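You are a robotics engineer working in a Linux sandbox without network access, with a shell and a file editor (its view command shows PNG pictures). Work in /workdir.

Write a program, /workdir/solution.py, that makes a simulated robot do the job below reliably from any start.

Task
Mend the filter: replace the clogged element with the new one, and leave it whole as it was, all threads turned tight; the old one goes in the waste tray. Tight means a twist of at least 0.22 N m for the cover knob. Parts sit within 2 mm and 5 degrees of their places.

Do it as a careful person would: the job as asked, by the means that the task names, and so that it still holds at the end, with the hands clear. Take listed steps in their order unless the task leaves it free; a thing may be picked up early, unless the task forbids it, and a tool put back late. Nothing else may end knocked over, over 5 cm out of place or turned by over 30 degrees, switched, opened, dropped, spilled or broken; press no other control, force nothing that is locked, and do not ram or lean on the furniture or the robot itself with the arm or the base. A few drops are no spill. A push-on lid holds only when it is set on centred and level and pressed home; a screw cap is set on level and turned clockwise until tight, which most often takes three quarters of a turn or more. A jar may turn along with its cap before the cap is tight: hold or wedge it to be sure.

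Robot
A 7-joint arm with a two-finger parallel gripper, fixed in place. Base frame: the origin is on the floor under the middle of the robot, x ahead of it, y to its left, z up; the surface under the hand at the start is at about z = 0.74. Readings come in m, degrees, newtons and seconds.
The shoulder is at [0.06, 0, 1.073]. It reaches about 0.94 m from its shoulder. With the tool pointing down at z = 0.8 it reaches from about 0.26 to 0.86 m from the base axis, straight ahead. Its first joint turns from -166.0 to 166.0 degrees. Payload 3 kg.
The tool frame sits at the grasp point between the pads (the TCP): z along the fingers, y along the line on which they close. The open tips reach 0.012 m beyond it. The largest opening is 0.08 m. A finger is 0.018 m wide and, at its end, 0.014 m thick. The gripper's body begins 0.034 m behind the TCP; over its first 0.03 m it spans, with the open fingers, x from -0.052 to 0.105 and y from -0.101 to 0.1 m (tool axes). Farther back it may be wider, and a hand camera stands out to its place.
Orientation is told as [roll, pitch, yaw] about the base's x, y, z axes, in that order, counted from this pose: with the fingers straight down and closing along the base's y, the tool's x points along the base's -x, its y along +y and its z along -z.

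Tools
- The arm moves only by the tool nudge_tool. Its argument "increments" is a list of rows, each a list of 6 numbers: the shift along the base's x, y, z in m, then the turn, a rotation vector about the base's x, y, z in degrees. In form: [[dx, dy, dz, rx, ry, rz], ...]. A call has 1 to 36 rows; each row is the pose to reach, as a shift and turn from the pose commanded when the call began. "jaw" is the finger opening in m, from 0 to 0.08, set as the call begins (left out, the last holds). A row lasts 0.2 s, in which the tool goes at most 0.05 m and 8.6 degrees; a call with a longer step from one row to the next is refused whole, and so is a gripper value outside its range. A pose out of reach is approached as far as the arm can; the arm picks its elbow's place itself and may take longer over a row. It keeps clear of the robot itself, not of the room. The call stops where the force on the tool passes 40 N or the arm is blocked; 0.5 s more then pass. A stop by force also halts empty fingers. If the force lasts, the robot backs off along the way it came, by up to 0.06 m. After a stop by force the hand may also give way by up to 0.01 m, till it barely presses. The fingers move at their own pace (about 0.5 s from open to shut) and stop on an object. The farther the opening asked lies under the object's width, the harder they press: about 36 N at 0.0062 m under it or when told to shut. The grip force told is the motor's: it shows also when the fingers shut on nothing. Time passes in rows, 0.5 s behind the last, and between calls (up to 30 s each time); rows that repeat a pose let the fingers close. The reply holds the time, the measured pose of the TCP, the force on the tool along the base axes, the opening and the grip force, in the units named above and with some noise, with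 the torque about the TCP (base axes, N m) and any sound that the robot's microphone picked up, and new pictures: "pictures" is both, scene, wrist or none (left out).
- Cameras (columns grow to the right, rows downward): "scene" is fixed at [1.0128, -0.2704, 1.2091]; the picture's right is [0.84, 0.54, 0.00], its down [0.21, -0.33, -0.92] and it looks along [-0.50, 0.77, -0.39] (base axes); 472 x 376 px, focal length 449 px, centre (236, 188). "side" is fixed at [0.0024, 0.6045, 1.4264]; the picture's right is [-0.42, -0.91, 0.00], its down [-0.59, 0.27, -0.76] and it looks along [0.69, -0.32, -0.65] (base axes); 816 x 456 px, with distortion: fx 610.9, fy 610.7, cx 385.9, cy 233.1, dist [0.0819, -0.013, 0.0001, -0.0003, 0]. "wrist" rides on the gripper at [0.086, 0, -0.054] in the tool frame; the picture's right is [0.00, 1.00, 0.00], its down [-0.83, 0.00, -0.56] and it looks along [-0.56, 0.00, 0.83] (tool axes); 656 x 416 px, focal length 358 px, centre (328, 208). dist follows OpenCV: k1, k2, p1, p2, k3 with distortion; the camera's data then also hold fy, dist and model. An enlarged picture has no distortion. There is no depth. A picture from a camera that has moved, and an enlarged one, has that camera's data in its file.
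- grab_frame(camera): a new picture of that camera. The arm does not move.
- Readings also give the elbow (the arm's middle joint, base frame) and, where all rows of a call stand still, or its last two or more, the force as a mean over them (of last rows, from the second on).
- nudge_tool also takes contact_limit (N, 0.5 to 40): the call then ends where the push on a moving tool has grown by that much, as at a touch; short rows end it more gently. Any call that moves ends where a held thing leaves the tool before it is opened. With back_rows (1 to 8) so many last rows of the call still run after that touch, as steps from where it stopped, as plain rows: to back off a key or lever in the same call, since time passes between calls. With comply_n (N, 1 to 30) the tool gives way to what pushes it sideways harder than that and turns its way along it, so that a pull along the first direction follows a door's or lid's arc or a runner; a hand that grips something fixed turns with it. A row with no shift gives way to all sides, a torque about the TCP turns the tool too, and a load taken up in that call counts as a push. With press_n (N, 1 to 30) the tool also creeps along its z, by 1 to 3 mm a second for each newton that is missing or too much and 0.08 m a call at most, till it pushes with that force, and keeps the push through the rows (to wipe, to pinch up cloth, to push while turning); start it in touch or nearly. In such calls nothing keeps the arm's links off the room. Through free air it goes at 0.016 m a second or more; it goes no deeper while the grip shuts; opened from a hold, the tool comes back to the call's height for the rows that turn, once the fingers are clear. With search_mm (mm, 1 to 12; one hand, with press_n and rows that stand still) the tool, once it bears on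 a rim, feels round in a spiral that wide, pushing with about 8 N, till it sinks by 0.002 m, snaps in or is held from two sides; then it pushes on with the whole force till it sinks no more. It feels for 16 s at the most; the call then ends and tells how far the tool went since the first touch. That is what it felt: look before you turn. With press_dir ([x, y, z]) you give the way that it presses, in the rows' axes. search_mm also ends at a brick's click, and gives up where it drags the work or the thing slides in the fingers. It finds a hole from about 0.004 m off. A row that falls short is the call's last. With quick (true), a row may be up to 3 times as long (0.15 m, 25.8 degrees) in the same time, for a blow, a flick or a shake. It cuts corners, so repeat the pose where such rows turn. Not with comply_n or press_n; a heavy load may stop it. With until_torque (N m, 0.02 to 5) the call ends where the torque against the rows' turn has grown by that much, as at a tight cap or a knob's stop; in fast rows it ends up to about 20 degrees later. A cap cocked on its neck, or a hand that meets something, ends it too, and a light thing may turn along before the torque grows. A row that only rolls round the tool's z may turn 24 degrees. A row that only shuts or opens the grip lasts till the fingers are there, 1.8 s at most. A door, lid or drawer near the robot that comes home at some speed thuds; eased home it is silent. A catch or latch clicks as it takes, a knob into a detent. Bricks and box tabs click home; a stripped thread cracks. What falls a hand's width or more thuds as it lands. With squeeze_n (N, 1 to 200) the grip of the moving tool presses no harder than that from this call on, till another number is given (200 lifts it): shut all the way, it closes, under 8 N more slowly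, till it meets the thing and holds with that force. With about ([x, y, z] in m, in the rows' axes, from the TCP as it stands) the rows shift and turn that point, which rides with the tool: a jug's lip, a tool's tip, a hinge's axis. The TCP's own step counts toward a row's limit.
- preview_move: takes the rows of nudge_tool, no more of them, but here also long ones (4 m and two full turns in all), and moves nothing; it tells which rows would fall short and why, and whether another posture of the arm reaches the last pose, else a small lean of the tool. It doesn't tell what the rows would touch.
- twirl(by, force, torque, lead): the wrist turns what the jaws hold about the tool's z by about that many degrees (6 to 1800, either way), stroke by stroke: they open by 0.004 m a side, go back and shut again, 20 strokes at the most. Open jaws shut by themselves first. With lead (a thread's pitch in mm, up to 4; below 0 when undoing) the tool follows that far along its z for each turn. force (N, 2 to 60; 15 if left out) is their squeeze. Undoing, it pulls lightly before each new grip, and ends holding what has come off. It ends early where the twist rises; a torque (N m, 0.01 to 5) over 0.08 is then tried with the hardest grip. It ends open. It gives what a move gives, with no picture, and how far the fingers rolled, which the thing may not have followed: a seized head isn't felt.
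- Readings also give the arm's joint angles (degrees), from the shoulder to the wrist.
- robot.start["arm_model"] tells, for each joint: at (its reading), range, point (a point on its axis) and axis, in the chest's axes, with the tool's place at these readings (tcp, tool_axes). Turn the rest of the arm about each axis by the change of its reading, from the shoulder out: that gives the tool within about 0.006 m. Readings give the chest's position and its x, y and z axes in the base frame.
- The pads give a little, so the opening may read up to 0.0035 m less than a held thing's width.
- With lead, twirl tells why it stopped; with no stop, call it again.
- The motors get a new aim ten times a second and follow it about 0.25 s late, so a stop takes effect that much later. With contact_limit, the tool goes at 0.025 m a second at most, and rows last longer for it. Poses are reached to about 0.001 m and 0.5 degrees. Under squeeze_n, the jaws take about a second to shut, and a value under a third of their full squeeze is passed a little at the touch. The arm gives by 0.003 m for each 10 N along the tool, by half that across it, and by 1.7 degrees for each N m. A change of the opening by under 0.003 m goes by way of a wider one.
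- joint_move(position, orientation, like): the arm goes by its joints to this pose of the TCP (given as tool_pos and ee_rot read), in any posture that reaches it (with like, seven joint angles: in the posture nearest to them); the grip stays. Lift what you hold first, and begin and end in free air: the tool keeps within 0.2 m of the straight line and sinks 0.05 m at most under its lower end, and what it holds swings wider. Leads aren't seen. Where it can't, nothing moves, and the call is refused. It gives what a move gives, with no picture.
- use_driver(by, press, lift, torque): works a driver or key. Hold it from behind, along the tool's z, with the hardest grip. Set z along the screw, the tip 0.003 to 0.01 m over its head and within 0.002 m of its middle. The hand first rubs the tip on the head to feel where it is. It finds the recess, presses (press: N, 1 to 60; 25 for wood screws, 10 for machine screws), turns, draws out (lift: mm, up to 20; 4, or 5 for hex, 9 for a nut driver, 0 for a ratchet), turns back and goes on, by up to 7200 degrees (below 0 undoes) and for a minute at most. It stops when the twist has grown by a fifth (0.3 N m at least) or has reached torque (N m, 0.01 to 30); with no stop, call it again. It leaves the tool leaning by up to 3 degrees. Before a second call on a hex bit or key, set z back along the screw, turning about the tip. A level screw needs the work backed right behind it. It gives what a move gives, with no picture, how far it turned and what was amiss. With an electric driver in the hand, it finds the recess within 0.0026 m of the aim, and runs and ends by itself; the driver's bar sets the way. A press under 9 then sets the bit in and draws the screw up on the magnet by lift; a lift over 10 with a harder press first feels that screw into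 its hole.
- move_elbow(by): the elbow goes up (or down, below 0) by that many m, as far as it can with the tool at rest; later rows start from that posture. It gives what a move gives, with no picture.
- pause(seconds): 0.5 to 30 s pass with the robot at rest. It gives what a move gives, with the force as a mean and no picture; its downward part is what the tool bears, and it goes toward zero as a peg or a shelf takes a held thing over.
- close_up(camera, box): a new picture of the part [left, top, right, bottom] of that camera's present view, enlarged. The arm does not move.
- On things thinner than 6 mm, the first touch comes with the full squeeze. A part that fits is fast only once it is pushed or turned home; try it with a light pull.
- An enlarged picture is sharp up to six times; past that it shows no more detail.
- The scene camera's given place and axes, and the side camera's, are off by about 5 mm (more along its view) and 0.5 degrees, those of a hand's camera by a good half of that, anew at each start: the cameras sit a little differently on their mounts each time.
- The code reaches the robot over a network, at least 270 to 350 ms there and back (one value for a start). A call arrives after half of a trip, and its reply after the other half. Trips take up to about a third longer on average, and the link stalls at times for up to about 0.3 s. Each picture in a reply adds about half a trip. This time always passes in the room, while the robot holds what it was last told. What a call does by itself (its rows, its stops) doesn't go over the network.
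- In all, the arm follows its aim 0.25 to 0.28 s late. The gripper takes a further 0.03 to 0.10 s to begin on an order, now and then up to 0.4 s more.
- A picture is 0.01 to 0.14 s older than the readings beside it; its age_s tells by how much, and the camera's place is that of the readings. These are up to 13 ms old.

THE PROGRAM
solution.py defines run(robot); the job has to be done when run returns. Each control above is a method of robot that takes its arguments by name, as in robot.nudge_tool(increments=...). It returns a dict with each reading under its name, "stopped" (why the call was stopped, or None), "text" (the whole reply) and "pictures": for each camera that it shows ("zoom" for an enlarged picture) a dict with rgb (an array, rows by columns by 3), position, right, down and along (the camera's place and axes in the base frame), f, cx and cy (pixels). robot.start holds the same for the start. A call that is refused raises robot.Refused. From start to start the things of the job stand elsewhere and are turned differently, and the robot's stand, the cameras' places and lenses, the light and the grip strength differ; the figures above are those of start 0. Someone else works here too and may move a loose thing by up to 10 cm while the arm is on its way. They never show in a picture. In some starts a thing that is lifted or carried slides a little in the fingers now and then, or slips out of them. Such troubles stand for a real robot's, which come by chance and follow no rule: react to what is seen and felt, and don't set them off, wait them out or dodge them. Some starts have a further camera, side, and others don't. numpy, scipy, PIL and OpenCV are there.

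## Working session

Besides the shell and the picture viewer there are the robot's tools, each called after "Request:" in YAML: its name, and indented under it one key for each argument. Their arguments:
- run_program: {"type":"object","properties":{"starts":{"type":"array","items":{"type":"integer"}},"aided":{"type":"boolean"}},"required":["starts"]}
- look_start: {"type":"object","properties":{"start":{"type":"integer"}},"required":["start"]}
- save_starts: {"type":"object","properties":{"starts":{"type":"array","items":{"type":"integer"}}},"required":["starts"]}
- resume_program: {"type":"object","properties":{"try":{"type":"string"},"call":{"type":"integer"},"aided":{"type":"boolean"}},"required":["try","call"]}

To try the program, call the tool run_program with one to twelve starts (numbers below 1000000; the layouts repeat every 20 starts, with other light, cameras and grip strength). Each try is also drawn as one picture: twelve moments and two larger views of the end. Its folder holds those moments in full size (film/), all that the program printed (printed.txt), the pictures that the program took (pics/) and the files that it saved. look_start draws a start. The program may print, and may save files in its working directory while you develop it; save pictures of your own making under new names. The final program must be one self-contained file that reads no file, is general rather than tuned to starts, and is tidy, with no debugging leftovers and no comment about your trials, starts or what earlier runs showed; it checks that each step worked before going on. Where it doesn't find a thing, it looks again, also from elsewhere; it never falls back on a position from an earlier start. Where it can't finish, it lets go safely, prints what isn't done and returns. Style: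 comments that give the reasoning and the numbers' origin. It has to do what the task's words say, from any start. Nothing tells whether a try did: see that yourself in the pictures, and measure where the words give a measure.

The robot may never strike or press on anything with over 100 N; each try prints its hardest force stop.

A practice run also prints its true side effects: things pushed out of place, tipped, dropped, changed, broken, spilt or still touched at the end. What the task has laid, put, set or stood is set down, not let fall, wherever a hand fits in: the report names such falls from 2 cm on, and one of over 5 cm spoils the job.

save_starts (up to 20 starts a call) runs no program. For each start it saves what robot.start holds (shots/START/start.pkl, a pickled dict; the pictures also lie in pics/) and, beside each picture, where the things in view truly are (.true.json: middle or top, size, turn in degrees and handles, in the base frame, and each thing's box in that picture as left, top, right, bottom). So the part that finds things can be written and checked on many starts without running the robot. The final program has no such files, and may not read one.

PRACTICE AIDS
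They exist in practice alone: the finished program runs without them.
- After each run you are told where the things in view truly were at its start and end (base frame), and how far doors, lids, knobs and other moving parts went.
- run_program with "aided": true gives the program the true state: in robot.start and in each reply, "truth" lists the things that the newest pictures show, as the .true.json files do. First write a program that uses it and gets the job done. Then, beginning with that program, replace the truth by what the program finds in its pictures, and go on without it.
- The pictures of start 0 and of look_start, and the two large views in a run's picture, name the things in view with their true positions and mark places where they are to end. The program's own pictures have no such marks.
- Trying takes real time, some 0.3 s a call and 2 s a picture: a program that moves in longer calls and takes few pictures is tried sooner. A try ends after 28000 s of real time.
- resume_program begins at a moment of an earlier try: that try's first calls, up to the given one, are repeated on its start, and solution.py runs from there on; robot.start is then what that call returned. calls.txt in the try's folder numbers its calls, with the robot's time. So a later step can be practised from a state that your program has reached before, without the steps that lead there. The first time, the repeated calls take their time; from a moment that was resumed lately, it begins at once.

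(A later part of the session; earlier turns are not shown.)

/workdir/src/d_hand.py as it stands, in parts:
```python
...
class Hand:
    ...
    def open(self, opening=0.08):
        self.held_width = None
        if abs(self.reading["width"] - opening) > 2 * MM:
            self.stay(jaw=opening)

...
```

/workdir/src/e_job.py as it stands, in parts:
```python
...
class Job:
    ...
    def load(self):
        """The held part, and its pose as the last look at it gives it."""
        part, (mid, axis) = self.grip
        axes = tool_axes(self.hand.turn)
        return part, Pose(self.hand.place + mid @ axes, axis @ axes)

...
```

View /workdir/runs/014_start17/film.png

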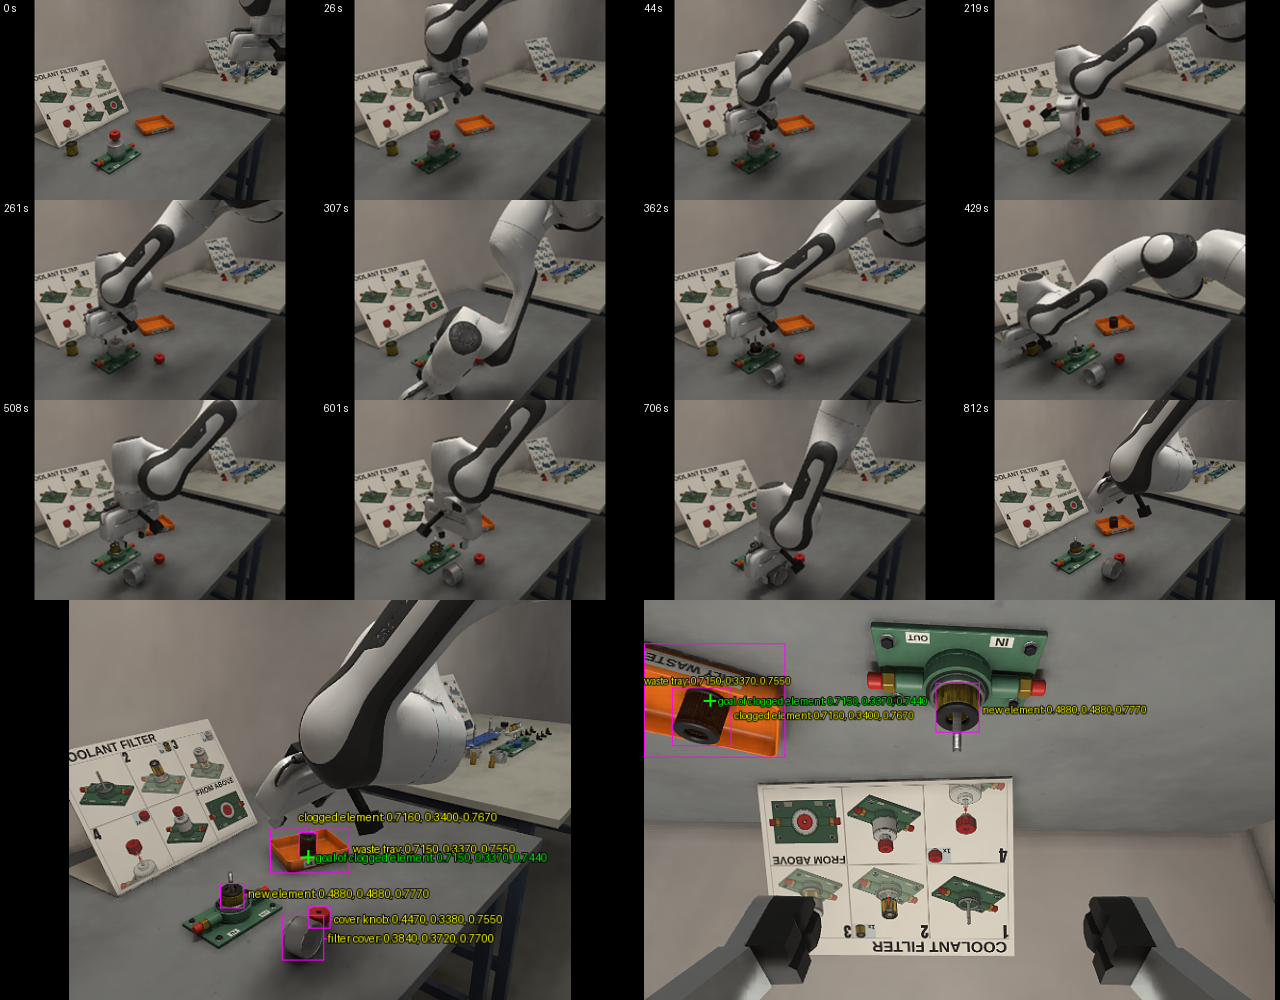

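```bash
cd /workdir && for s in 17 11 16 15; do echo ==== $s; grep -B7 -A22 "left the tool" runs/014_start$s/log.txt | cut -c1-170 | sed 's/np.float64//g' | head -$([ $s = 17 ] && echo 75 || echo 62); done
```

```text
==== 17
  near 24 cover [488.1, 488.4, 794.1] tilt 0.2@-99 q 0.89 moved [-0.3, 0.0, -0.1] err [0.1, 0.4, 0.1] tilt 0
< grasp True
   #71 nudge 6 {'contact_limit': 12} 272.9 [488.5, 488.1, 888.3] [0.0, 0.0, 44.5] F [1.5, -1.3, -1.7] w 0.0592  
  near 25 cover [488.4, 488.1, 878.5] tilt 0.1@-45 q 0.88 moved [-0.5, -0.1, 0.7] err [0.4, 0.1, 0.5] tilt 0
> set_down [363.4, 422.9, 739.6] 44.2 0.0 #73 wall 271
   #74 nudge 5  275.9 [363.8, 421.8, 888.2] [-0.1, 0.0, 44.6] F [1.0, -0.3, -1.2] w 0.0592  
  near 26 cover [363.7, 422.0, 877.7] tilt 0.1@-64 q 0.86 moved [-0.0, 0.2, -0.8] err [0.7, 1.0, 0.7] tilt 0
   #76 nudge 20 {'contact_limit': 4} 279.6 [362.5, 422.5, 845.9] [-0.1, 0.2, 44.5] F [0.5, 0.3, -0.8] w 0.0 stopped in row 10: the held thing left the tool; the commanded
   #77 nudge 3 {'jaw': 0.08} 281.4 [362.6, 422.6, 846.2] [-0.1, 0.1, 44.5] F [0.2, 0.8, 0.4] w 0.0799  
> search cover [362.3, 422.7, 835.4] #77 wall 280
   #78 nudge 3  282.9 [362.2, 423.3, 891.3] [-0.1, 0.1, 44.6] F [0.1, 0.0, 0.3] w 0.0799  
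   #79 nudge 4  284.5 [316.4, 376.1, 966.5] [0.0, 0.0, 44.5] F [-0.3, -0.2, -0.2] w 0.0799  
> guesses cover  0.7  #80 wall 283
< guesses ['[279.8, 500.8, 758.7] tilt 179.2@-62', '[280.5, 503.7, 766.2] tilt 1.8@151', '[280.2, 502.1, 767.3] tilt 95.7@75']
> confirm cover   #80 wall 287
   #81 nudge 8  291.0 [279.2, 502.2, 889.9] [-0.3, 0.3, 94.5] F [0.0, -0.3, -0.2] w 0.0799  
  near 27 cover [279.0, 497.7, 762.1] tilt 179.3@152 q 0.77 moved [-0.8, -3.1, 3.4] err [-0.0, 0.7, -1.9] tilt 180
  near 28 cover [280.2, 501.7, 766.7] tilt 5.7@58 q 0.51 moved [-0.3, -2.0, 0.5] err [1.2, 4.7, 2.7] tilt 180
  near 29 cover None q 0.00 moved None 
  near 30 cover [279.3, 497.7, 736.2] tilt 8.6@-90 q 0.59 moved [-0.5, -3.1, -22.4] err [0.3, 0.7, -27.8] tilt 180
< confirm [278.9, 497.7, 762.0] tilt 179.1@158
< search [278.9, 497.7, 762.0] tilt 179.1@158
> put_aside cover #82 wall 293
   #83 nudge 8  295.6 [280.8, 499.1, 889.4] [0.0, 0.1, 44.3] F [-0.6, -0.1, -0.6] w 0.0799  
  near 31 cover [279.8, 497.5, 762.5] tilt 179.9@-150 q 0.78 moved [0.8, -0.3, 0.5] err [0.8, 0.5, -1.5] tilt 180
> grasp cover [279.8, 497.5, 762.5] tilt 179.9@-150 #84 wall 297
> plan_grip cover [279.8, 497.5, 762.5] tilt 179.9@-150 #84 wall 297
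< plan_grip ((44.24554443359375), -33, 0.08)
   #86 nudge 6  299.0 [277.0, 494.6, 889.0] [-0.3, -33.0, 44.5] F [0.3, 0.8, -1.4] w 0.0799  
   #87 nudge 19 {'contact_limit': 4} 303.7 [277.1, 495.2, 799.6] [-0.4, -33.0, 44.6] F [0.3, 0.2, 0.3] w 0.0799  
--
   #243 nudge 19 {'contact_limit': 4} 518.5 [360.1, 420.3, 799.7] [0.4, 55.1, -45.5] F [0.1, 0.1, -1.4] w 0.0798  
   #244 nudge 4 {'contact_limit': 4} 520.1 [359.6, 420.8, 781.5] [0.4, 55.1, -45.5] F [1.1, -0.5, 0.1] w 0.0798  
   #245 nudge 3 {'contact_limit': 4} 521.6 [361.1, 419.7, 769.0] [0.4, 55.1, -45.4] F [-0.3, 0.8, 0.1] w 0.0798  
  near 66 cover [360.6, 420.1, 769.9] tilt 89.9@-46 q 0.75 moved [0.2, -0.0, 0.6] err [0.6, 0.1, -0.1] tilt 90
   #247 nudge 5 {'jaw': 0, 'squeeze_n': 30} 524.4 [361.0, 420.2, 769.2] [0.4, 55.1, -45.4] F [-0.7, 0.3, -0.1] w 0.0582  
  near 67 cover [361.4, 420.4, 769.6] tilt 88.5@-46 q 0.58 moved [0.8, 0.3, -0.3] err [0.4, 0.4, 0.6] tilt 90
< grasp True
   #249 nudge 8 {'contact_limit': 12} 529.0 [360.8, 419.8, 835.4] [0.5, 55.0, -45.3] F [0.1, -0.1, 0.2] w 0.0 stopped in row 6: the held thing left the tool; the commande
   #250 nudge 3 {'jaw': 0.08} 530.8 [360.8, 419.7, 835.4] [0.5, 55.0, -45.3] F [0.0, 0.0, 0.4] w 0.08  
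> search cover [361.2, 420.0, 835.8] #250 wall 567
   #251 nudge 4  532.4 [359.6, 419.9, 887.9] [0.5, 54.9, -45.4] F [-0.5, 0.0, 0.7] w 0.08  
   #252 nudge 17  537.4 [315.1, 373.1, 966.9] [-0.2, 0.0, 44.7] F [-0.7, -0.2, -0.4] w 0.08  
> guesses cover  0.7  #253 wall 573
< guesses ['[383.8, 403.4, 758.6] tilt 178.6@-106', '[387.3, 405.8, 763.9] tilt 2.1@-168', '[385.0, 404.3, 767.2] tilt 101.0@26']
> confirm cover   #253 wall 576
   #254 nudge 8  543.8 [385.4, 404.8, 888.7] [0.3, -0.1, 94.7] F [0.0, 0.8, 0.1] w 0.08  
  near 68 cover [381.3, 402.1, 762.4] tilt 179.8@-125 q 0.77 moved [-2.5, -1.3, 3.8] err [0.3, 0.1, -1.6] tilt 180
  near 69 cover [381.7, 397.0, 773.5] tilt 14.3@-82 q 0.59 moved [-5.6, -8.8, 9.6] err [0.7, -5.0, 9.5] tilt 180
  near 70 cover None q 0.00 moved None 
  near 71 cover None q 0.00 moved None 
< confirm [381.3, 402.2, 762.4] tilt 178.1@-91
< search [381.3, 402.2, 762.4] tilt 178.1@-91
> fit cover #255 wall 581
   #256 nudge 8  548.3 [382.6, 402.9, 890.7] [0.2, -0.1, 44.5] F [-0.3, -0.8, -0.2] w 0.08  
  near 72 cover [381.5, 402.3, 762.3] tilt 179.7@-117 q 0.78 moved [0.2, 0.1, -0.1] err [0.5, 0.3, -1.7] tilt 180
> take cover [381.5, 402.3, 762.3] tilt 179.7@-117 #257 wall 584
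> grasp cover [381.5, 402.3, 762.3] tilt 179.7@-117 #257 wall 584
> plan_grip cover [381.5, 402.3, 762.3] tilt 179.7@-117 #257 wall 584
< plan_grip ((44.24554443359375), -33, 0.08)
   #259 nudge 6  551.8 [379.0, 399.8, 890.1] [-0.1, -33.1, 44.6] F [-0.5, 0.1, 0.1] w 0.08  
==== 11
   #66 nudge 12 {'contact_limit': 4} 282.9 [488.8, 416.0, 835.6] [-0.1, -0.1, 45.5] F [0.7, 0.1, 0.2] w 0.0799  
   #67 nudge 4 {'contact_limit': 4} 284.6 [487.9, 417.8, 816.6] [-0.1, -0.1, 45.5] F [-0.2, 0.1, -0.4] w 0.0799  
   #68 nudge 3 {'contact_limit': 4} 286.0 [487.8, 417.6, 804.8] [-0.1, -0.1, 45.5] F [-0.3, 0.4, 0.3] w 0.0799  
  near 23 cover [487.7, 417.8, 795.0] tilt 0.1@-170 q 0.88 moved [-0.1, 0.0, 0.6] err [-0.3, 0.8, 1.0] tilt 0
   #70 nudge 5 {'jaw': 0, 'squeeze_n': 30} 289.2 [487.7, 417.5, 804.5] [-0.1, -0.1, 45.5] F [-0.9, -1.3, -0.6] w 0.059  
  near 24 cover [487.6, 418.1, 795.0] tilt 0.1@-168 q 0.88 moved [-0.1, 0.3, 0.0] err [-0.4, 1.1, 1.0] tilt 0
< grasp True
   #72 nudge 6 {'contact_limit': 12} 292.5 [487.7, 417.3, 840.9] [-0.1, -0.3, 45.5] F [-0.8, -2.2, 0.1] w 0.0074 stopped in row 4: the held thing left the tool; the comma
   #73 nudge 3 {'jaw': 0.08} 294.6 [487.7, 417.4, 840.9] [-0.1, -0.2, 45.5] F [-0.6, 0.3, -0.8] w 0.0797  
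> search cover [487.7, 417.9, 831.4] #73 wall 278
   #74 nudge 4  296.2 [488.0, 417.0, 889.4] [-0.1, -0.2, 45.5] F [-0.2, 0.4, 0.0] w 0.0797  
   #75 nudge 4  297.8 [441.5, 371.8, 969.0] [-0.1, -0.3, 45.5] F [0.1, -0.3, -0.3] w 0.0797  
> guesses cover  0.7  #76 wall 281
< guesses ['[488.4, 418.6, 793.2] tilt 0.1@-140', '[488.4, 418.6, 793.2] tilt 0.1@-140', '[489.0, 419.1, 776.4] tilt 179.3@61']
> confirm cover   #76 wall 284
   #77 nudge 8  304.3 [489.2, 420.2, 898.7] [-0.1, -0.4, 95.6] F [-0.3, -0.4, 0.2] w 0.0797  
  near 25 cover [487.5, 417.7, 794.4] tilt 0.4@-46 q 0.82 moved [-0.9, -0.9, 1.2] err [-0.5, 0.7, 0.4] tilt 0
  near 26 cover [487.5, 417.7, 794.4] tilt 0.4@-46 q 0.82 moved [-0.9, -0.9, 1.2] err [-0.5, 0.7, 0.4] tilt 0
  near 27 cover [487.5, 417.6, 785.1] tilt 179.8@-143 q 0.74 moved [-1.5, -1.5, 8.6] err [-0.5, 0.6, -8.9] tilt 0
  near 28 cover [487.5, 417.6, 785.1] tilt 179.8@-143 q 0.74 moved [-0.9, -1.0, -8.1] err [-0.5, 0.6, -8.9] tilt 0
< confirm [487.5, 417.7, 794.6] tilt 0.4@-29
< search [487.5, 417.7, 794.6] tilt 0.4@-29
> put_aside cover #78 wall 291
   #79 nudge 8  309.1 [489.2, 418.3, 899.5] [-0.2, -0.3, 45.2] F [1.0, -0.5, 0.3] w 0.0797  
  near 29 cover [487.8, 417.9, 794.7] tilt 0.4@-126 q 0.83 moved [0.3, 0.2, 0.0] err [-0.2, 0.9, 0.7] tilt 0
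> grasp cover [487.8, 417.9, 794.7] tilt 0.4@-126 #80 wall 295
> plan_grip cover [487.8, 417.9, 794.7] tilt 0.4@-126 #80 wall 295
< plan_grip (45.22602462768555, 0, 0.08)
   #81 nudge 1  311.0 [487.1, 418.7, 889.8] [-0.2, -0.3, 45.5] F [0.5, 0.2, -0.8] w 0.0797  
   #82 nudge 12 {'contact_limit': 4} 314.2 [488.2, 417.6, 834.1] [-0.2, -0.3, 45.5] F [-0.7, -0.9, -0.9] w 0.0797  
--
   #105 nudge 12 {'contact_limit': 4} 353.1 [488.3, 418.6, 832.7] [-0.2, -0.3, 45.5] F [0.1, -0.6, 0.2] w 0.0597  
   #106 nudge 4 {'contact_limit': 4} 354.7 [488.6, 417.7, 815.5] [-0.2, -0.3, 45.5] F [0.4, 0.2, 0.6] w 0.0597  
   #107 nudge 3 {'contact_limit': 4} 356.1 [487.6, 417.6, 803.6] [-0.2, -0.3, 45.5] F [-0.4, -0.1, 0.1] w 0.0597  
  near 38 clogged element [487.6, 417.8, 777.9] tilt 0.0@135 q 0.81 moved [-0.3, 0.1, 1.5] err [-0.4, 0.8, 0.9] tilt 0
   #109 nudge 5 {'jaw': 0, 'squeeze_n': 30} 359.5 [487.8, 417.5, 803.8] [-0.2, -0.3, 45.5] F [0.6, -0.7, 0.3] w 0.0392  
  near 39 clogged element [487.3, 418.1, 778.0] tilt 0.1@0 q 0.80 moved [-0.3, 0.2, 0.1] err [-0.7, 1.1, 1.0] tilt 0
< grasp True
   #111 nudge 7 {'contact_limit': 12} 362.9 [487.7, 416.8, 844.6] [-0.2, -0.5, 45.5] F [-0.7, -3.7, 5.0] w 0.0076 stopped in row 4: the held thing left the tool; the comm
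   #112 nudge 3 {'jaw': (0.06)} 365.1 [487.6, 416.9, 844.6] [-0.2, -0.5, 45.5] F [0.0, -1.0, -0.2] w 0.0602  
> search clogged element [487.3, 417.4, 818.8] #112 wall 353
   #113 nudge 4  366.8 [488.2, 417.5, 887.8] [-0.2, -0.5, 45.5] F [-1.0, -0.2, -0.4] w 0.0602  
   #114 nudge 4  368.4 [442.1, 371.0, 964.8] [-0.2, -0.5, 45.5] F [0.6, -0.7, -0.6] w 0.0602  
> guesses clogged element  0.7  #115 wall 356
< guesses ['[488.7, 418.6, 775.8] tilt 179.1@-40', '[488.9, 418.7, 775.6] tilt 0.9@146', '[489.0, 418.9, 775.4] tilt 0.8@155']
> confirm clogged element   #115 wall 357
   #116 nudge 8  372.0 [488.4, 420.8, 891.6] [-0.1, -0.3, 95.6] F [0.6, -0.1, -0.8] w 0.0602  
  near 40 clogged element [487.4, 417.6, 777.2] tilt 179.1@167 q 0.60 moved [-1.3, -1.0, 1.5] err [-0.6, 0.6, 0.2] tilt 0
  near 41 clogged element [487.4, 417.6, 777.1] tilt 0.9@-18 q 0.62 moved [-1.4, -1.1, 1.5] err [-0.6, 0.6, 0.1] tilt 0
  near 42 clogged element [487.3, 417.6, 777.2] tilt 1.1@-5 q 0.58 moved [-1.7, -1.3, 1.8] err [-0.7, 0.6, 0.2] tilt 0
< confirm [487.4, 417.7, 777.4] tilt 1.1@-14
< search [487.4, 417.7, 777.4] tilt 1.1@-14
> discard #117 wall 361
   #118 nudge 8  376.2 [487.8, 419.4, 890.2] [-0.2, -0.7, 45.6] F [-0.4, -0.3, -0.4] w 0.0602  
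  near 43 clogged element [487.8, 417.5, 776.7] tilt 0.7@100 q 0.65 moved [0.4, -0.2, -0.7] err [-0.2, 0.5, -0.3] tilt 0
> grasp clogged element [487.8, 417.5, 776.7] tilt 0.7@100 #119 wall 365
> plan_grip clogged element [487.8, 417.5, 776.7] tilt 0.7@100 #119 wall 365
< plan_grip (45.22602462768555, 0, (0.06))
   #120 nudge 1  378.0 [486.9, 417.4, 890.4] [-0.2, 0.0, 45.1] F [0.0, 0.2, 0.3] w 0.0602  
   #121 nudge 12 {'contact_limit': 4} 381.2 [487.2, 417.9, 833.1] [0.2, 0.4, 45.1] F [0.1, -0.3, -0.7] w 0.0602  
   #122 nudge 4 {'contact_limit': 4} 382.9 [487.7, 417.9, 813.8] [0.2, 0.4, 45.1] F [-0.6, -0.4, 0.4] w 0.0602  
==== 16
   #66 nudge 12 {'contact_limit': 4} 279.8 [199.7, 640.5, 832.5] [0.0, 0.0, 90.3] F [0.1, 0.7, 0.3] w 0.0797  
   #67 nudge 4 {'contact_limit': 4} 281.5 [200.7, 639.8, 816.0] [0.0, 0.0, 90.2] F [-0.3, 0.6, -0.2] w 0.0797  
   #68 nudge 3 {'contact_limit': 4} 283.0 [200.5, 640.5, 804.0] [0.0, 0.0, 90.2] F [0.6, -0.2, 0.2] w 0.0797  
  near 23 cover [199.7, 639.5, 794.3] tilt 0.0@56 q 0.90 moved [0.0, 0.0, 0.7] err [-0.3, -0.5, 0.3] tilt 0
   #70 nudge 5 {'jaw': 0, 'squeeze_n': 30} 286.0 [200.5, 640.3, 803.8] [0.0, 0.0, 90.2] F [0.6, -0.4, 0.1] w 0.0594  
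  near 24 cover [200.1, 639.5, 794.2] tilt 0.0@88 q 0.88 moved [0.4, -0.0, -0.1] err [0.1, -0.5, 0.2] tilt 0
< grasp True
   #72 nudge 6 {'contact_limit': 12} 290.9 [198.8, 640.4, 870.1] [-0.1, -0.1, 90.3] F [0.0, 0.5, 1.7] w 0.0 stopped in row 6: the held thing left the tool; the commanded 
   #73 nudge 3 {'jaw': 0.08} 292.8 [198.7, 640.3, 869.6] [0.0, 0.0, 90.3] F [0.9, 0.4, 0.6] w 0.0801  
> search cover [198.4, 639.6, 860.5] #73 wall 291
   #74 nudge 2  294.1 [198.1, 639.6, 889.4] [-0.1, 0.0, 90.3] F [0.3, -0.1, -0.2] w 0.0801  
   #75 nudge 4  295.8 [199.3, 573.2, 967.8] [0.0, -0.1, 90.3] F [-0.8, 0.7, -0.3] w 0.0801  
> guesses cover  0.7  #76 wall 294
< guesses ['[199.7, 640.4, 792.0] tilt 0.0@132', '[200.0, 641.8, 774.7] tilt 177.7@-147', '[198.0, 650.7, 772.8] tilt 1.2@79']
> confirm cover   #76 wall 298
   #77 nudge 8  302.7 [198.9, 641.7, 896.4] [-0.2, 0.1, 140.4] F [0.1, 0.4, -0.4] w 0.0801  
  near 25 cover [199.7, 639.3, 793.3] tilt 0.5@7 q 0.80 moved [-0.1, -1.1, 1.3] err [-0.3, -0.7, -0.7] tilt 0
  near 26 cover [199.6, 639.3, 783.8] tilt 179.5@-119 q 0.75 moved [-0.4, -2.5, 9.1] err [-0.4, -0.7, -10.2] tilt 0
  near 27 cover [196.7, 640.4, 789.1] tilt 2.8@-10 q 0.58 moved [-1.3, -10.3, 16.4] err [-3.3, 0.4, -4.9] tilt 0
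  near 28 cover [199.6, 639.3, 783.8] tilt 179.5@-119 q 0.75 moved [-0.1, -1.1, -8.3] err [-0.4, -0.7, -10.2] tilt 0
< confirm [199.7, 639.3, 793.6] tilt 0.5@11
< search [199.7, 639.3, 793.6] tilt 0.5@11
> put_aside cover #78 wall 304
   #79 nudge 8  307.7 [200.8, 642.1, 898.6] [0.1, 0.0, 90.0] F [-0.4, -0.4, -0.9] w 0.0801  
  near 29 cover [199.8, 639.2, 794.0] tilt 0.2@-97 q 0.83 moved [0.1, -0.1, 0.4] err [-0.2, -0.8, -0.0] tilt 0
> grasp cover [199.8, 639.2, 794.0] tilt 0.2@-97 #80 wall 308
> plan_grip cover [199.8, 639.2, 794.0] tilt 0.2@-97 #80 wall 308
< plan_grip (90.09574384987354, 0, 0.08)
   #81 nudge 1  309.6 [200.1, 639.7, 889.3] [0.1, -0.1, 90.2] F [1.1, 0.5, 0.0] w 0.0801  
   #82 nudge 12 {'contact_limit': 4} 312.9 [198.3, 639.2, 834.8] [0.0, 0.0, 90.2] F [-1.1, 1.3, -0.6] w 0.0801  
==== 15
   #171 nudge 5 {'jaw': 0, 'squeeze_n': 30} 461.4 [554.1, 300.7, 762.5] [0.0, -0.1, 45.1] F [0.2, 0.0, -0.9] w 0.0353  
  near 54 knob [554.2, 301.3, 756.3] tilt 1.2@48 q 0.77 moved [-0.0, 0.4, 0.1] err [-0.8, 0.3, 1.3] tilt 0
< grasp True
   #173 nudge 8 {'contact_limit': 12} 467.5 [553.9, 300.2, 875.1] [0.0, -0.1, 45.1] F [0.3, -0.4, -0.1] w 0.0353  
  near 55 knob [555.1, 301.9, 868.8] tilt 0.5@67 q 0.81 moved [1.1, 1.1, -0.0] err [0.1, 0.9, 0.8] tilt 0
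< take True
> lower_onto_stud knob #174 wall 472
   #175 nudge 6  470.5 [588.3, 439.1, 874.4] [0.0, 0.2, 45.2] F [-0.8, 1.0, -1.4] w 0.0 stopped in row 6: the held thing left the tool; the commanded pose is now the meas
   #176 nudge 3 {'jaw': (0.056400000000000006)} 472.4 [589.2, 438.6, 876.2] [-0.1, 0.1, 45.1] F [0.5, 0.2, -0.9] w 0.0561  
> search knob [589.5, 440.8, 868.1] #176 wall 475
   #177 nudge 1  473.4 [588.9, 438.0, 890.0] [0.0, 0.1, 45.1] F [-0.6, -0.8, 0.0] w 0.0561  
   #178 nudge 4  475.1 [545.3, 393.9, 967.5] [0.0, 0.0, 45.0] F [0.1, 0.8, 0.1] w 0.0561  
> guesses knob  0.7  #179 wall 477
< guesses []
> guesses knob  0.8  #179 wall 477
< guesses ['[528.4, 410.4, 752.5] tilt 5.5@-116', '[529.1, 406.2, 764.0] tilt 18.2@-158', '[523.6, 408.3, 766.9] tilt 19.2@-77']
> confirm knob   #179 wall 478
   #180 nudge 8  479.2 [527.3, 413.3, 890.6] [0.0, 0.1, 95.2] F [-0.5, 0.1, 0.5] w 0.0561  
  near 56 knob [529.7, 411.6, 746.5] tilt 1.0@25 q 0.82 moved [1.3, 1.2, -6.0] err [0.7, -0.4, -8.5] tilt 180
  near 57 knob [529.7, 411.6, 746.5] tilt 0.9@26 q 0.83 moved [0.6, 5.4, -17.5] err [0.7, -0.4, -8.5] tilt 180
  near 58 knob [529.7, 411.2, 748.4] tilt 5.5@-73 q 0.73 moved [6.2, 2.9, -18.6] err [0.7, -0.8, -6.6] tilt 180
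  near 59 knob [529.7, 411.5, 756.5] tilt 179.1@78 q 0.94 moved [1.4, 1.1, 4.0] err [0.7, -0.5, 1.5] tilt 180
< confirm [529.6, 412.1, 754.8] tilt 179.3@51
< search [529.6, 412.1, 754.8] tilt 179.3@51
> tighten #181 wall 482
> fit knob #181 wall 482
   #182 nudge 8  483.5 [531.0, 413.4, 890.2] [0.2, 0.1, 45.0] F [0.2, -0.3, -0.3] w 0.0561  
  near 60 knob [528.3, 411.1, 758.5] tilt 178.4@42 q 0.92 moved [-1.2, -1.0, 3.7] err [-0.7, -0.9, 3.5] tilt 180
> take knob [528.3, 411.1, 758.5] tilt 178.4@42 #183 wall 485
> grasp knob [528.3, 411.1, 758.5] tilt 178.4@42 #183 wall 485
```

```bash
cd /workdir && awk '/#183 wall/{p=1} p' runs/014_start15/log.txt | grep -v "contact_limit': 4} .* 0.0[0-9]*  $" | cut -c1-230 | sed 's/np.float64//g' | head -150
```

```text
> take knob [528.3, 411.1, 758.5] tilt 178.4@42 #183 wall 485
> grasp knob [528.3, 411.1, 758.5] tilt 178.4@42 #183 wall 485
> plan_grip knob [528.3, 411.1, 758.5] tilt 178.4@42 #183 wall 485
< plan_grip ((45.237281799316406), -33, (0.056400000000000006))
   #185 nudge 6  486.8 [528.1, 412.4, 890.5] [0.1, -32.8, 44.9] F [-0.1, -0.6, 0.0] w 0.0561  
  near 61 knob [528.4, 411.4, 755.5] tilt 178.5@-124 q 0.63 moved [0.0, 0.3, -3.0] err [-0.6, -0.6, 0.5] tilt 180
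   #190 nudge 5 {'jaw': 0, 'squeeze_n': 30} 497.9 [528.0, 411.0, 756.4] [0.0, -32.8, 45.0] F [-0.3, -0.6, -0.7] w 0.0347  
  near 62 knob [529.1, 412.4, 756.2] tilt 178.5@-68 q 0.58 moved [0.7, 1.0, 0.7] err [0.1, 0.4, 0.2] tilt 180
< grasp True
   #192 nudge 8 {'contact_limit': 12} 504.0 [527.3, 410.4, 869.0] [0.0, -32.7, 45.0] F [-0.7, 0.1, 0.0] w 0.0347  
  near 63 knob [524.5, 408.7, 870.1] tilt 178.6@33 q 0.64 moved [-3.9, -3.1, 1.3] err [-3.5, -2.3, 2.1] tilt 180
   #194 preview short would fall short: row 4 (row 4: joint 5 at its end (1 is at the shoulder); short by 0.021 m and 0.0 degrees; no clear posture reaches the last pose from here; it does with the tool turned by [6.0, 6.0, 12.0] 
> set_down [470.7, 385.6, 739.9] 135.2 55.0 #195 wall 504
   #196 nudge 1  506.6 [528.8, 411.7, 883.8] [0.0, -32.7, 45.0] F [0.0, 0.2, -0.6] w 0.0347  
   #197 nudge 20  511.4 [472.4, 385.5, 883.7] [-0.4, 54.9, 134.9] F [0.2, 0.2, -0.6] w 0.0347  
  near 64 knob [471.9, 386.1, 880.9] tilt 92.6@-45 q 0.57 moved [0.7, 0.4, -6.0] err [-0.1, 1.1, -1.1] tilt 92
  near 65 knob [471.2, 386.4, 777.3] tilt 93.5@-44 q 0.64 moved [0.3, 0.3, 4.0] err [-0.8, 1.4, 2.3] tilt 92
   #201 nudge 12 {'contact_limit': 4} 521.2 [470.8, 386.0, 759.4] [-0.3, 54.9, 134.9] F [0.2, -0.6, 0.9] w 0.0347 stopped in row 10: the force on the tool changed by as much as was asked; the commanded pose now lies on the r 
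  near 66 knob [470.8, 386.8, 761.0] tilt 93.3@-44 q 0.67 moved [0.2, -0.1, 0.4] err [-0.2, 1.8, 3.0] tilt 92
   #203 nudge 3 {'jaw': (0.056400000000000006)} 523.7 [471.0, 385.9, 759.4] [-0.3, 54.9, 134.9] F [-0.7, 0.8, 0.1] w 0.0565  
< set_down True
< take False
< fit False
< tighten False
> tighten #203 wall 528
> fit knob #203 wall 528
   #204 nudge 9  526.4 [471.2, 384.1, 890.3] [-0.2, 54.9, 135.1] F [0.0, -0.1, -1.0] w 0.0565  
   #205 nudge 17  530.6 [472.1, 388.1, 888.9] [-0.1, 0.0, 45.0] F [-0.2, 0.4, 0.7] w 0.0565  
  near 67 knob None q 0.00 moved None 
> search knob [470.8, 386.8, 761.0] #206 wall 533
   #207 nudge 4  533.1 [427.1, 342.4, 967.7] [-0.1, -0.2, 45.2] F [-0.4, 0.5, 0.5] w 0.0565  
> guesses knob  0.7  #208 wall 536
< guesses ['[467.3, 384.4, 761.0] tilt 95.7@-40']
> confirm knob   #208 wall 536
   #209 nudge 8  536.7 [467.2, 383.7, 889.5] [0.1, 0.1, 95.2] F [0.1, -0.5, -0.5] w 0.0565  
  near 68 knob [469.7, 384.1, 759.0] tilt 90.4@-44 q 0.68 moved [2.5, -0.3, -2.0] err [-0.3, 0.1, 1.0] tilt 90
  near 69 knob [477.2, 377.3, 758.6] tilt 87.1@139 q 0.58 moved [9.9, -7.1, -2.4] err [7.2, -6.7, 0.6] tilt 90
< confirm [469.8, 385.1, 757.0] tilt 89.5@-44
< search [469.8, 385.1, 757.0] tilt 89.5@-44
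> take knob [469.8, 385.1, 757.0] tilt 89.5@-44 #210 wall 540
> grasp knob [469.8, 385.1, 757.0] tilt 89.5@-44 #210 wall 540
> plan_grip knob [469.8, 385.1, 757.0] tilt 89.5@-44 #210 wall 540
< plan_grip ((-44.60753979881904), -15, (0.056400000000000006))
   #212 nudge 22  543.5 [473.5, 381.5, 890.0] [-0.2, -14.8, -44.9] F [-0.5, -0.3, -1.3] w 0.0565  
  near 70 knob [469.3, 386.0, 759.4] tilt 89.2@-45 q 0.91 moved [-0.5, 0.8, 2.5] err [-0.7, 2.0, 1.4] tilt 90
   #218 nudge 5 {'jaw': 0, 'squeeze_n': 30} 555.8 [473.8, 381.3, 758.5] [-0.2, -14.9, -44.7] F [-0.6, 0.0, 0.5] w 0.035  
  near 71 knob [470.1, 386.0, 759.0] tilt 89.7@-44 q 0.85 moved [0.8, 0.0, -0.4] err [0.1, 1.0, 1.0] tilt 90
< grasp True
   #220 nudge 8 {'contact_limit': 12} 561.9 [472.2, 381.5, 870.9] [-0.2, -14.9, -44.7] F [-0.3, -0.4, -0.6] w 0.035  
  near 72 knob [468.6, 386.1, 871.7] tilt 89.4@-45 q 0.90 moved [0.1, -0.1, 0.2] err [-0.4, 1.1, 1.7] tilt 90
> set_down [499.1, 357.4, 739.9] 45.2 -14.3 #222 wall 564
   #223 nudge 14  567.0 [504.8, 362.1, 872.5] [-0.2, -14.4, 45.2] F [0.4, -0.5, -0.3] w 0.035  
  near 73 knob [500.7, 358.8, 873.0] tilt 89.5@44 q 0.91 moved [0.5, 0.3, -0.4] err [-0.3, -0.2, 1.0] tilt 90
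  near 74 knob [500.4, 359.6, 772.1] tilt 91.4@45 q 0.86 moved [0.7, 0.9, -0.7] err [0.4, 1.6, 0.1] tilt 90
   #227 nudge 10 {'contact_limit': 4} 576.1 [503.5, 361.7, 758.6] [-0.1, -14.4, 45.1] F [-0.8, -0.2, -0.2] w 0.035 stopped in row 9: the force on the tool changed by as much as was asked; the commanded pose now lies on the ro 
  near 75 knob [499.6, 358.4, 759.5] tilt 89.9@44 q 0.88 moved [-0.5, -0.9, 1.1] err [-0.4, 0.4, 1.5] tilt 90
   #229 nudge 3 {'jaw': (0.056400000000000006)} 578.6 [503.5, 361.7, 758.6] [-0.1, -14.4, 45.1] F [-0.2, -0.6, 0.6] w 0.0562  
< set_down True
< take False
< fit False
< tighten False
> tighten #229 wall 582
> fit knob #229 wall 582
   #230 nudge 9  581.2 [504.8, 361.7, 889.1] [-0.1, -14.4, 45.1] F [0.5, -0.4, 0.0] w 0.0562  
   #231 nudge 3  582.7 [501.6, 359.7, 891.0] [-0.2, 0.1, 45.2] F [0.6, 0.9, -0.7] w 0.0562  
  near 76 knob [495.3, 364.7, 756.4] tilt 92.5@44 q 0.71 moved [-4.3, 6.4, -3.1] err [0.3, 0.7, -1.6] tilt 90
> take knob [495.3, 364.7, 756.4] tilt 92.5@44 #232 wall 586
> grasp knob [495.3, 364.7, 756.4] tilt 92.5@44 #232 wall 586
> plan_grip knob [495.3, 364.7, 756.4] tilt 92.5@44 #232 wall 586
< plan_grip ((44.514107687543785), 0, (0.056400000000000006))
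   #234 nudge 1  585.0 [500.0, 368.4, 889.6] [-0.2, 0.1, 44.2] F [-0.1, 0.4, 0.0] w 0.0562  
  near 77 knob [494.8, 364.6, 758.2] tilt 91.2@45 q 0.88 moved [-0.5, -0.1, 1.8] err [-0.2, 0.6, 0.2] tilt 90
   #240 nudge 5 {'jaw': 0, 'squeeze_n': 30} 597.0 [499.0, 367.9, 757.7] [-0.2, 0.0, 44.2] F [-0.4, 0.2, -1.6] w 0.0349  
  near 78 knob [493.5, 363.8, 760.1] tilt 89.3@46 q 0.86 moved [-1.4, -0.8, 1.9] err [-1.5, -0.2, 2.1] tilt 90
< grasp True
   #242 nudge 8 {'contact_limit': 12} 603.2 [498.0, 367.8, 868.8] [-0.2, 0.1, 44.2] F [-0.2, -0.1, -0.8] w 0.0349  
  near 79 knob [492.9, 364.1, 870.9] tilt 88.7@46 q 0.83 moved [0.5, 0.4, -0.3] err [-1.1, 0.1, 1.9] tilt 90
> set_down [499.1, 357.4, 739.9] 45.2 1.4 #244 wall 604
   #245 nudge 1  605.5 [503.0, 362.5, 871.1] [-0.1, 1.5, 44.8] F [0.4, 0.1, -1.4] w 0.0349  
  near 80 knob [497.8, 358.3, 873.5] tilt 90.3@46 q 0.84 moved [-0.2, -0.5, 0.1] err [-1.2, 0.3, 2.5] tilt 91
  near 81 knob [499.8, 358.4, 772.6] tilt 92.1@47 q 0.86 moved [0.7, 0.7, -1.1] err [-0.2, 0.4, 0.6] tilt 91
   #249 nudge 10 {'contact_limit': 4} 614.8 [504.3, 361.6, 757.8] [-0.1, 1.5, 45.2] F [-0.5, 0.6, -0.8] w 0.0349 stopped in row 9: the force on the tool changed by as much as was asked; the commanded pose now lies on the ro 
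  near 82 knob [499.1, 357.5, 760.2] tilt 90.9@47 q 0.85 moved [-0.7, -0.6, 1.2] err [-0.9, 0.5, 2.2] tilt 91
   #251 nudge 3 {'jaw': (0.056400000000000006)} 617.2 [504.3, 361.6, 757.8] [-0.2, 1.5, 45.2] F [0.0, 0.7, -0.8] w 0.0569  
< set_down True
< take False
< fit False
< tighten False
> tighten #251 wall 618
> fit knob #251 wall 618
   #252 nudge 9  619.9 [504.5, 362.1, 889.7] [-0.1, 1.5, 45.2] F [1.1, 0.1, -0.6] w 0.0569  
   #253 nudge 1  620.9 [500.4, 358.2, 890.8] [0.1, 0.0, 45.2] F [-0.2, 0.2, 0.4] w 0.0569  
  near 83 knob [497.0, 358.8, 760.2] tilt 83.4@46 q 0.73 moved [-2.1, 1.3, 0.0] err [-1.0, -0.2, 2.2] tilt 90
> take knob [497.0, 358.8, 760.2] tilt 83.4@46 #254 wall 622
> grasp knob [497.0, 358.8, 760.2] tilt 83.4@46 #254 wall 622
> plan_grip knob [497.0, 358.8, 760.2] tilt 83.4@46 #254 wall 622
< plan_grip ((46.16023288908653), 0, (0.056400000000000006))
   #256 nudge 1  623.2 [500.7, 363.5, 890.1] [0.1, 0.0, 46.0] F [1.0, 0.3, -0.8] w 0.0569  
  near 84 knob [497.1, 359.9, 759.2] tilt 90.0@47 q 0.95 moved [0.1, 1.1, -1.0] err [-0.9, 0.9, 1.2] tilt 90
   #262 nudge 5 {'jaw': 0, 'squeeze_n': 30} 635.3 [501.1, 364.8, 759.0] [0.1, 0.0, 46.0] F [-0.3, -0.2, -0.2] w 0.0342  
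  near 85 knob [497.2, 361.1, 757.9] tilt 90.9@45 q 0.86 moved [0.1, 1.2, -1.4] err [0.2, 1.1, 0.9] tilt 90
< grasp True
   #264 nudge 8 {'contact_limit': 12} 641.5 [499.9, 363.9, 872.3] [0.1, 0.0, 46.0] F [0.1, 0.0, -0.5] w 0.0342  
  near 86 knob [494.5, 359.6, 873.0] tilt 88.5@47 q 0.85 moved [-1.5, -0.5, 1.8] err [-1.5, -0.4, 2.0] tilt 90
> set_down [499.1, 357.4, 739.9] 45.2 1.5 #266 wall 639
   #267 nudge 1  643.8 [504.9, 361.6, 871.5] [0.0, 1.6, 45.1] F [1.0, 0.2, -0.6] w 0.0342  
  near 87 knob [499.3, 357.3, 872.1] tilt 90.2@46 q 0.83 moved [-0.1, -0.1, -0.3] err [-0.7, 0.3, 2.1] tilt 92
  near 88 knob [500.4, 357.0, 773.5] tilt 90.2@46 q 0.88 moved [0.3, -0.3, 0.1] err [-0.6, -0.0, 2.5] tilt 92
   #271 nudge 11 {'contact_limit': 4} 653.0 [505.4, 361.9, 759.3] [0.0, 1.6, 45.2] F [0.1, -0.4, 0.2] w 0.0342 stopped in row 10: the force on the tool changed by as much as was asked; the commanded pose now lies on the r 
  near 89 knob [501.1, 358.2, 758.4] tilt 92.6@44 q 0.89 moved [1.0, 0.9, -1.6] err [0.1, 0.2, 0.4] tilt 92
   #273 nudge 3 {'jaw': (0.056400000000000006)} 655.5 [505.4, 362.0, 759.4] [0.0, 1.6, 45.2] F [-0.1, -0.1, -0.9] w 0.0562  
< set_down True
< take False
< fit False
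< tighten False
> tighten #273 wall 655
> fit knob #273 wall 655
   #274 nudge 9  658.3 [505.1, 361.7, 889.7] [0.0, 1.6, 45.2] F [0.6, -0.1, 1.2] w 0.0562  
   #275 nudge 1  659.3 [502.1, 359.1, 889.8] [0.2, 0.1, 45.2] F [1.2, -0.3, 0.0] w 0.0562  
  near 90 knob [493.0, 365.2, 758.5] tilt 82.2@44 q 0.75 moved [-8.1, 7.0, 0.1] err [0.0, 0.2, 1.5] tilt 90
> take knob [493.0, 365.2, 758.5] tilt 82.2@44 #276 wall 659
> grasp knob [493.0, 365.2, 758.5] tilt 82.2@44 #276 wall 659
> plan_grip knob [493.0, 365.2, 758.5] tilt 82.2@44 #276 wall 659
< plan_grip ((44.08246104109738), 0, (0.056400000000000006))
   #278 nudge 1  661.5 [496.9, 368.6, 889.5] [0.2, 0.1, 44.1] F [0.0, -0.3, 0.2] w 0.0562  
  near 91 knob [493.6, 366.1, 757.7] tilt 91.2@44 q 0.87 moved [0.6, 0.9, -0.8] err [0.6, 1.1, 0.7] tilt 90
   #283 nudge 5 {'jaw': 0, 'squeeze_n': 30} 672.6 [497.2, 369.5, 757.8] [0.2, 0.1, 44.2] F [0.2, -0.4, -0.7] w 0.034  
  near 92 knob [491.8, 365.2, 760.0] tilt 89.0@45 q 0.87 moved [-1.8, -0.9, 2.3] err [-1.2, 0.2, 3.0] tilt 90
< grasp True
   #285 nudge 8 {'contact_limit': 12} 678.7 [498.5, 369.2, 870.6] [0.3, 0.1, 44.2] F [0.2, -0.1, 1.2] w 0.034  
  near 93 knob [493.2, 365.4, 872.6] tilt 88.2@45 q 0.87 moved [0.1, 0.6, -0.1] err [-0.8, 0.4, 2.6] tilt 90
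> set_down [499.1, 357.4, 739.9] 45.2 1.8 #287 wall 677
   #288 nudge 1  680.9 [503.8, 361.3, 871.7] [0.1, 1.7, 45.2] F [-0.3, 0.6, -1.0] w 0.034  
  near 94 knob [499.7, 357.4, 872.5] tilt 92.2@44 q 0.86 moved [1.1, -0.1, -1.4] err [-0.3, 0.4, 0.5] tilt 92
  near 95 knob [499.5, 357.9, 773.8] tilt 92.3@44 q 0.85 moved [-0.1, 0.2, -0.3] err [-0.5, -0.1, 0.8] tilt 92
   #292 nudge 11 {'contact_limit': 4} 690.2 [504.3, 360.9, 758.0] [0.1, 1.8, 45.2] F [-0.4, 0.2, -0.1] w 0.034 stopped in row 10: the force on the tool changed by as much as was asked; the commanded pose now lies on the r 
  near 96 knob [498.9, 356.7, 760.3] tilt 90.6@46 q 0.86 moved [-1.2, -0.4, 1.7] err [-1.1, -0.3, 2.3] tilt 92
   #294 nudge 3 {'jaw': (0.056400000000000006)} 692.6 [503.9, 360.8, 758.0] [0.1, 1.8, 45.2] F [0.0, 0.8, -0.5] w 0.056  
< set_down True
< take False
< fit False
< tighten False
> tighten #294 wall 691
> fit knob #294 wall 691
   #295 nudge 9  695.3 [503.7, 361.9, 889.4] [0.1, 1.8, 45.2] F [-0.1, -0.2, 0.9] w 0.056  
   #296 nudge 1  696.4 [500.3, 358.5, 890.3] [0.0, 0.3, 45.2] F [0.2, 0.0, -0.1] w 0.056  
  near 97 knob [500.3, 356.5, 757.5] tilt 92.1@44 q 0.74 moved [1.4, -0.2, -2.8] err [0.3, -0.5, 0.5] tilt 90
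> take knob [500.3, 356.5, 757.5] tilt 92.1@44 #297 wall 694
> grasp knob [500.3, 356.5, 757.5] tilt 92.1@44 #297 wall 694
> plan_grip knob [500.3, 356.5, 757.5] tilt 92.1@44 #297 wall 694
```

```bash
cd /workdir && sed -n '/#86 nudge/,/> discard/p' runs/014_start17/log.txt | cut -c1-250 | sed 's/np.float64//g'; tail -12 runs/014_start17/log.txt | cut -c1-400; python3 - <<'EOF'
import pickle
s=pickle.load(open('/workdir/shots/0/start.pkl','rb'))
for k,v in s['arm_model'].items(): print(k,v)
print(s.keys())
EOF
```

```text
   #86 nudge 6  299.0 [277.0, 494.6, 889.0] [-0.3, -33.0, 44.5] F [0.3, 0.8, -1.4] w 0.0799  
   #87 nudge 19 {'contact_limit': 4} 303.7 [277.1, 495.2, 799.6] [-0.4, -33.0, 44.6] F [0.3, 0.2, 0.3] w 0.0799  
   #88 nudge 4 {'contact_limit': 4} 305.3 [276.8, 495.1, 780.4] [-0.4, -33.0, 44.6] F [-0.1, -0.3, 0.3] w 0.0799  
   #89 nudge 3 {'contact_limit': 4} 306.8 [277.0, 494.4, 768.6] [-0.4, -33.0, 44.6] F [-0.3, 0.3, -0.2] w 0.0799  
  near 32 cover [279.4, 497.1, 763.9] tilt 179.8@177 q 0.91 moved [-0.4, -0.3, 1.4] err [0.4, 0.1, -0.1] tilt 180
   #91 nudge 5 {'jaw': 0, 'squeeze_n': 30} 309.6 [276.9, 494.4, 768.6] [-0.4, -33.0, 44.6] F [0.4, -0.1, -0.1] w 0.0594  
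  near 33 cover [279.4, 497.0, 763.8] tilt 179.9@-126 q 0.90 moved [0.0, -0.1, -0.0] err [0.4, 0.0, -0.2] tilt 180
< grasp True
   #93 nudge 8 {'contact_limit': 12} 315.7 [277.4, 495.5, 881.7] [-0.4, -33.0, 44.6] F [-0.4, -0.2, -1.2] w 0.0593  
  near 34 cover [278.8, 497.3, 866.5] tilt 175.3@44 q 0.69 moved [-1.2, -0.8, -10.4] err [-0.2, -0.7, 1.5] tilt 180
> set_down [363.4, 422.9, 739.6] 134.2 55.0 #95 wall 318
   #96 nudge 2  318.4 [276.9, 495.7, 908.5] [-0.3, -32.9, 44.6] F [-0.1, -0.7, -1.8] w 0.0593  
   #97 nudge 20  323.2 [353.4, 432.8, 907.8] [0.2, 55.1, 134.4] F [0.0, -0.7, -1.5] w 0.0593  
  near 35 cover [363.5, 423.3, 905.6] tilt 96.7@-47 q 0.74 moved [-0.2, 1.7, 0.6] err [-1.5, 2.3, 1.6] tilt 92
   #99 nudge 24 {'contact_limit': 4} 329.6 [352.8, 432.9, 789.7] [0.1, 55.0, 134.8] F [-0.1, -0.2, -1.7] w 0.0593  
  near 36 cover [363.4, 422.9, 786.5] tilt 96.8@-46 q 0.75 moved [0.5, -0.6, -1.0] err [-0.6, 1.9, 1.5] tilt 92
   #101 nudge 11 {'contact_limit': 4} 333.3 [353.4, 434.0, 774.0] [0.2, 55.0, 134.8] F [-0.1, 0.4, 0.6] w 0.0593 stopped in row 10: the force on the tool changed by as much as was asked; the commanded pose now lies on the r 
  near 37 cover [363.9, 424.2, 771.1] tilt 96.8@-46 q 0.72 moved [-0.0, 0.1, 0.3] err [-1.1, 2.2, 1.1] tilt 92
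   #103 nudge 3 {'jaw': 0.08} 335.7 [353.4, 434.0, 774.0] [0.2, 55.0, 134.8] F [-0.5, -0.4, -0.4] w 0.08  
< set_down True
   #104 nudge 8  338.2 [353.1, 434.4, 889.3] [0.3, 55.0, 134.9] F [-0.1, -0.6, 0.7] w 0.08  
   #105 nudge 17  342.4 [365.0, 424.2, 890.4] [-0.2, 0.2, 44.6] F [0.5, 0.0, 0.1] w 0.08  
  near 38 cover None q 0.00 moved None 
> search cover [363.9, 424.2, 771.1] #106 wall 347
   #107 nudge 4  344.9 [318.0, 377.7, 967.6] [-0.3, 0.1, 44.6] F [-0.1, -0.4, -0.4] w 0.08  
> guesses cover  0.7  #108 wall 349
< guesses ['[359.5, 421.5, 769.7] tilt 93.5@-44', '[351.4, 414.7, 765.9] tilt 94.9@-45']
> confirm cover   #108 wall 352
   #109 nudge 8  351.1 [359.3, 423.1, 889.8] [-0.2, 0.3, 94.5] F [0.1, 0.6, 0.2] w 0.08  
  near 39 cover [360.6, 420.3, 768.9] tilt 90.1@-45 q 0.74 moved [1.1, -1.2, -0.8] err [0.6, 0.3, -1.1] tilt 90
  near 40 cover [360.6, 420.3, 768.9] tilt 90.1@-45 q 0.74 moved [9.2, 5.6, 3.0] err [0.6, 0.3, -1.1] tilt 90
  near 41 cover [355.0, 425.0, 771.1] tilt 89.7@134 q 0.50 moved [-4.5, 3.4, 1.4] err [-5.0, 5.0, 1.1] tilt 90
< confirm [360.6, 420.3, 768.9] tilt 90.1@-45
< search [360.6, 420.3, 768.9] tilt 90.1@-45
< put_aside True
> discard #110 wall 358
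> grasp cover [384.3, 373.0, 768.8] tilt 90.3@47 #390 wall 851
> plan_grip cover [384.3, 373.0, 768.8] tilt 90.3@47 #390 wall 851
< plan_grip (np.float64(47.6049132901801), -33, np.float64(0.068))
   #392 nudge 3 {'jaw': np.float64(0.068)} 799.2 [386.1, 373.2, 889.3] [0.2, 0.0, 44.6] F [0.5, -0.2, -0.4] w 0.0679  
   #393 nudge 6  801.5 [380.8, 369.1, 890.7] [0.0, -33.0, 47.9] F [0.4, 0.0, -0.1] w 0.0679  
   #394 nudge 17 {'contact_limit': 4} 805.7 [381.2, 370.5, 806.4] [-0.2, -33.0, 47.9] F [0.0, 0.1, 0.2] w 0.0679  
   #395 nudge 4 {'contact_limit': 4} 807.0 [382.3, 370.6, 804.2] [-0.2, -33.0, 47.8] F [0.5, 0.1, -0.3] w 0.0679  ['out of reach, approached as far as the arm can: row 2 (row 2: joint 6 at its end (1 is at the shoulder); short by 0.007 m and 0.0 degrees)']
< grasp False
< take False
< fit False
   #396 nudge 3 {'jaw': 0.08} 808.4 [382.3, 370.5, 804.2] [-0.2, -33.0, 47.8] F [0.4, -0.5, -0.5] w 0.0799  
   #397 nudge 13  812.1 [381.2, 369.3, 989.0] [-0.1, -32.9, 48.2] F [-1.6, 0.2, 0.9] w 0.0799  
at [51.41, -10.15, 0.6, 126.65, 0.12, 63.5, 51.96]
range [[-164.0, 164.0], [-99.0, 99.0], [-164.0, 164.0], [6.0, 174.0], [-164.0, 164.0], [-33.0, 179.0], [-209.0, 119.0]]
point [[0.06, 0.0, 0.0], [0.06, 0.0, 0.0], [0.0253, -0.0435, 0.3111], [0.0752, 0.0205, 0.3256], [0.3096, 0.3202, 0.2281], [0.3096, 0.3202, 0.2281], [0.3638, 0.3895, 0.1211]]
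axis [[0.0, 0.0, 1.0], [-0.7817, 0.6237, 0.0], [-0.1099, -0.1377, 0.9844], [-0.7881, 0.6156, -0.0019], [0.5515, 0.7048, -0.4462], [-0.7875, 0.6163, 0.0], [0.0001, 0.0, -1.0]]
slides [False, False, False, False, False, False, False]
tcp [0.3638, 0.3895, 0.0211]
tool_axes [[-1.0, 0.0, -0.0001], [0.0, 1.0, 0.0], [0.0001, 0.0, -1.0]]
dict_keys(['stopped', 'text', 'clock', 'tool_pos', 'ee_rot', 'wrist_force', 'ft_torque', 'width', 'gripper_force', 'joint angles', 'elbow', 'chest position', 'chest axes', 'pictures', 'arm_model'])
```

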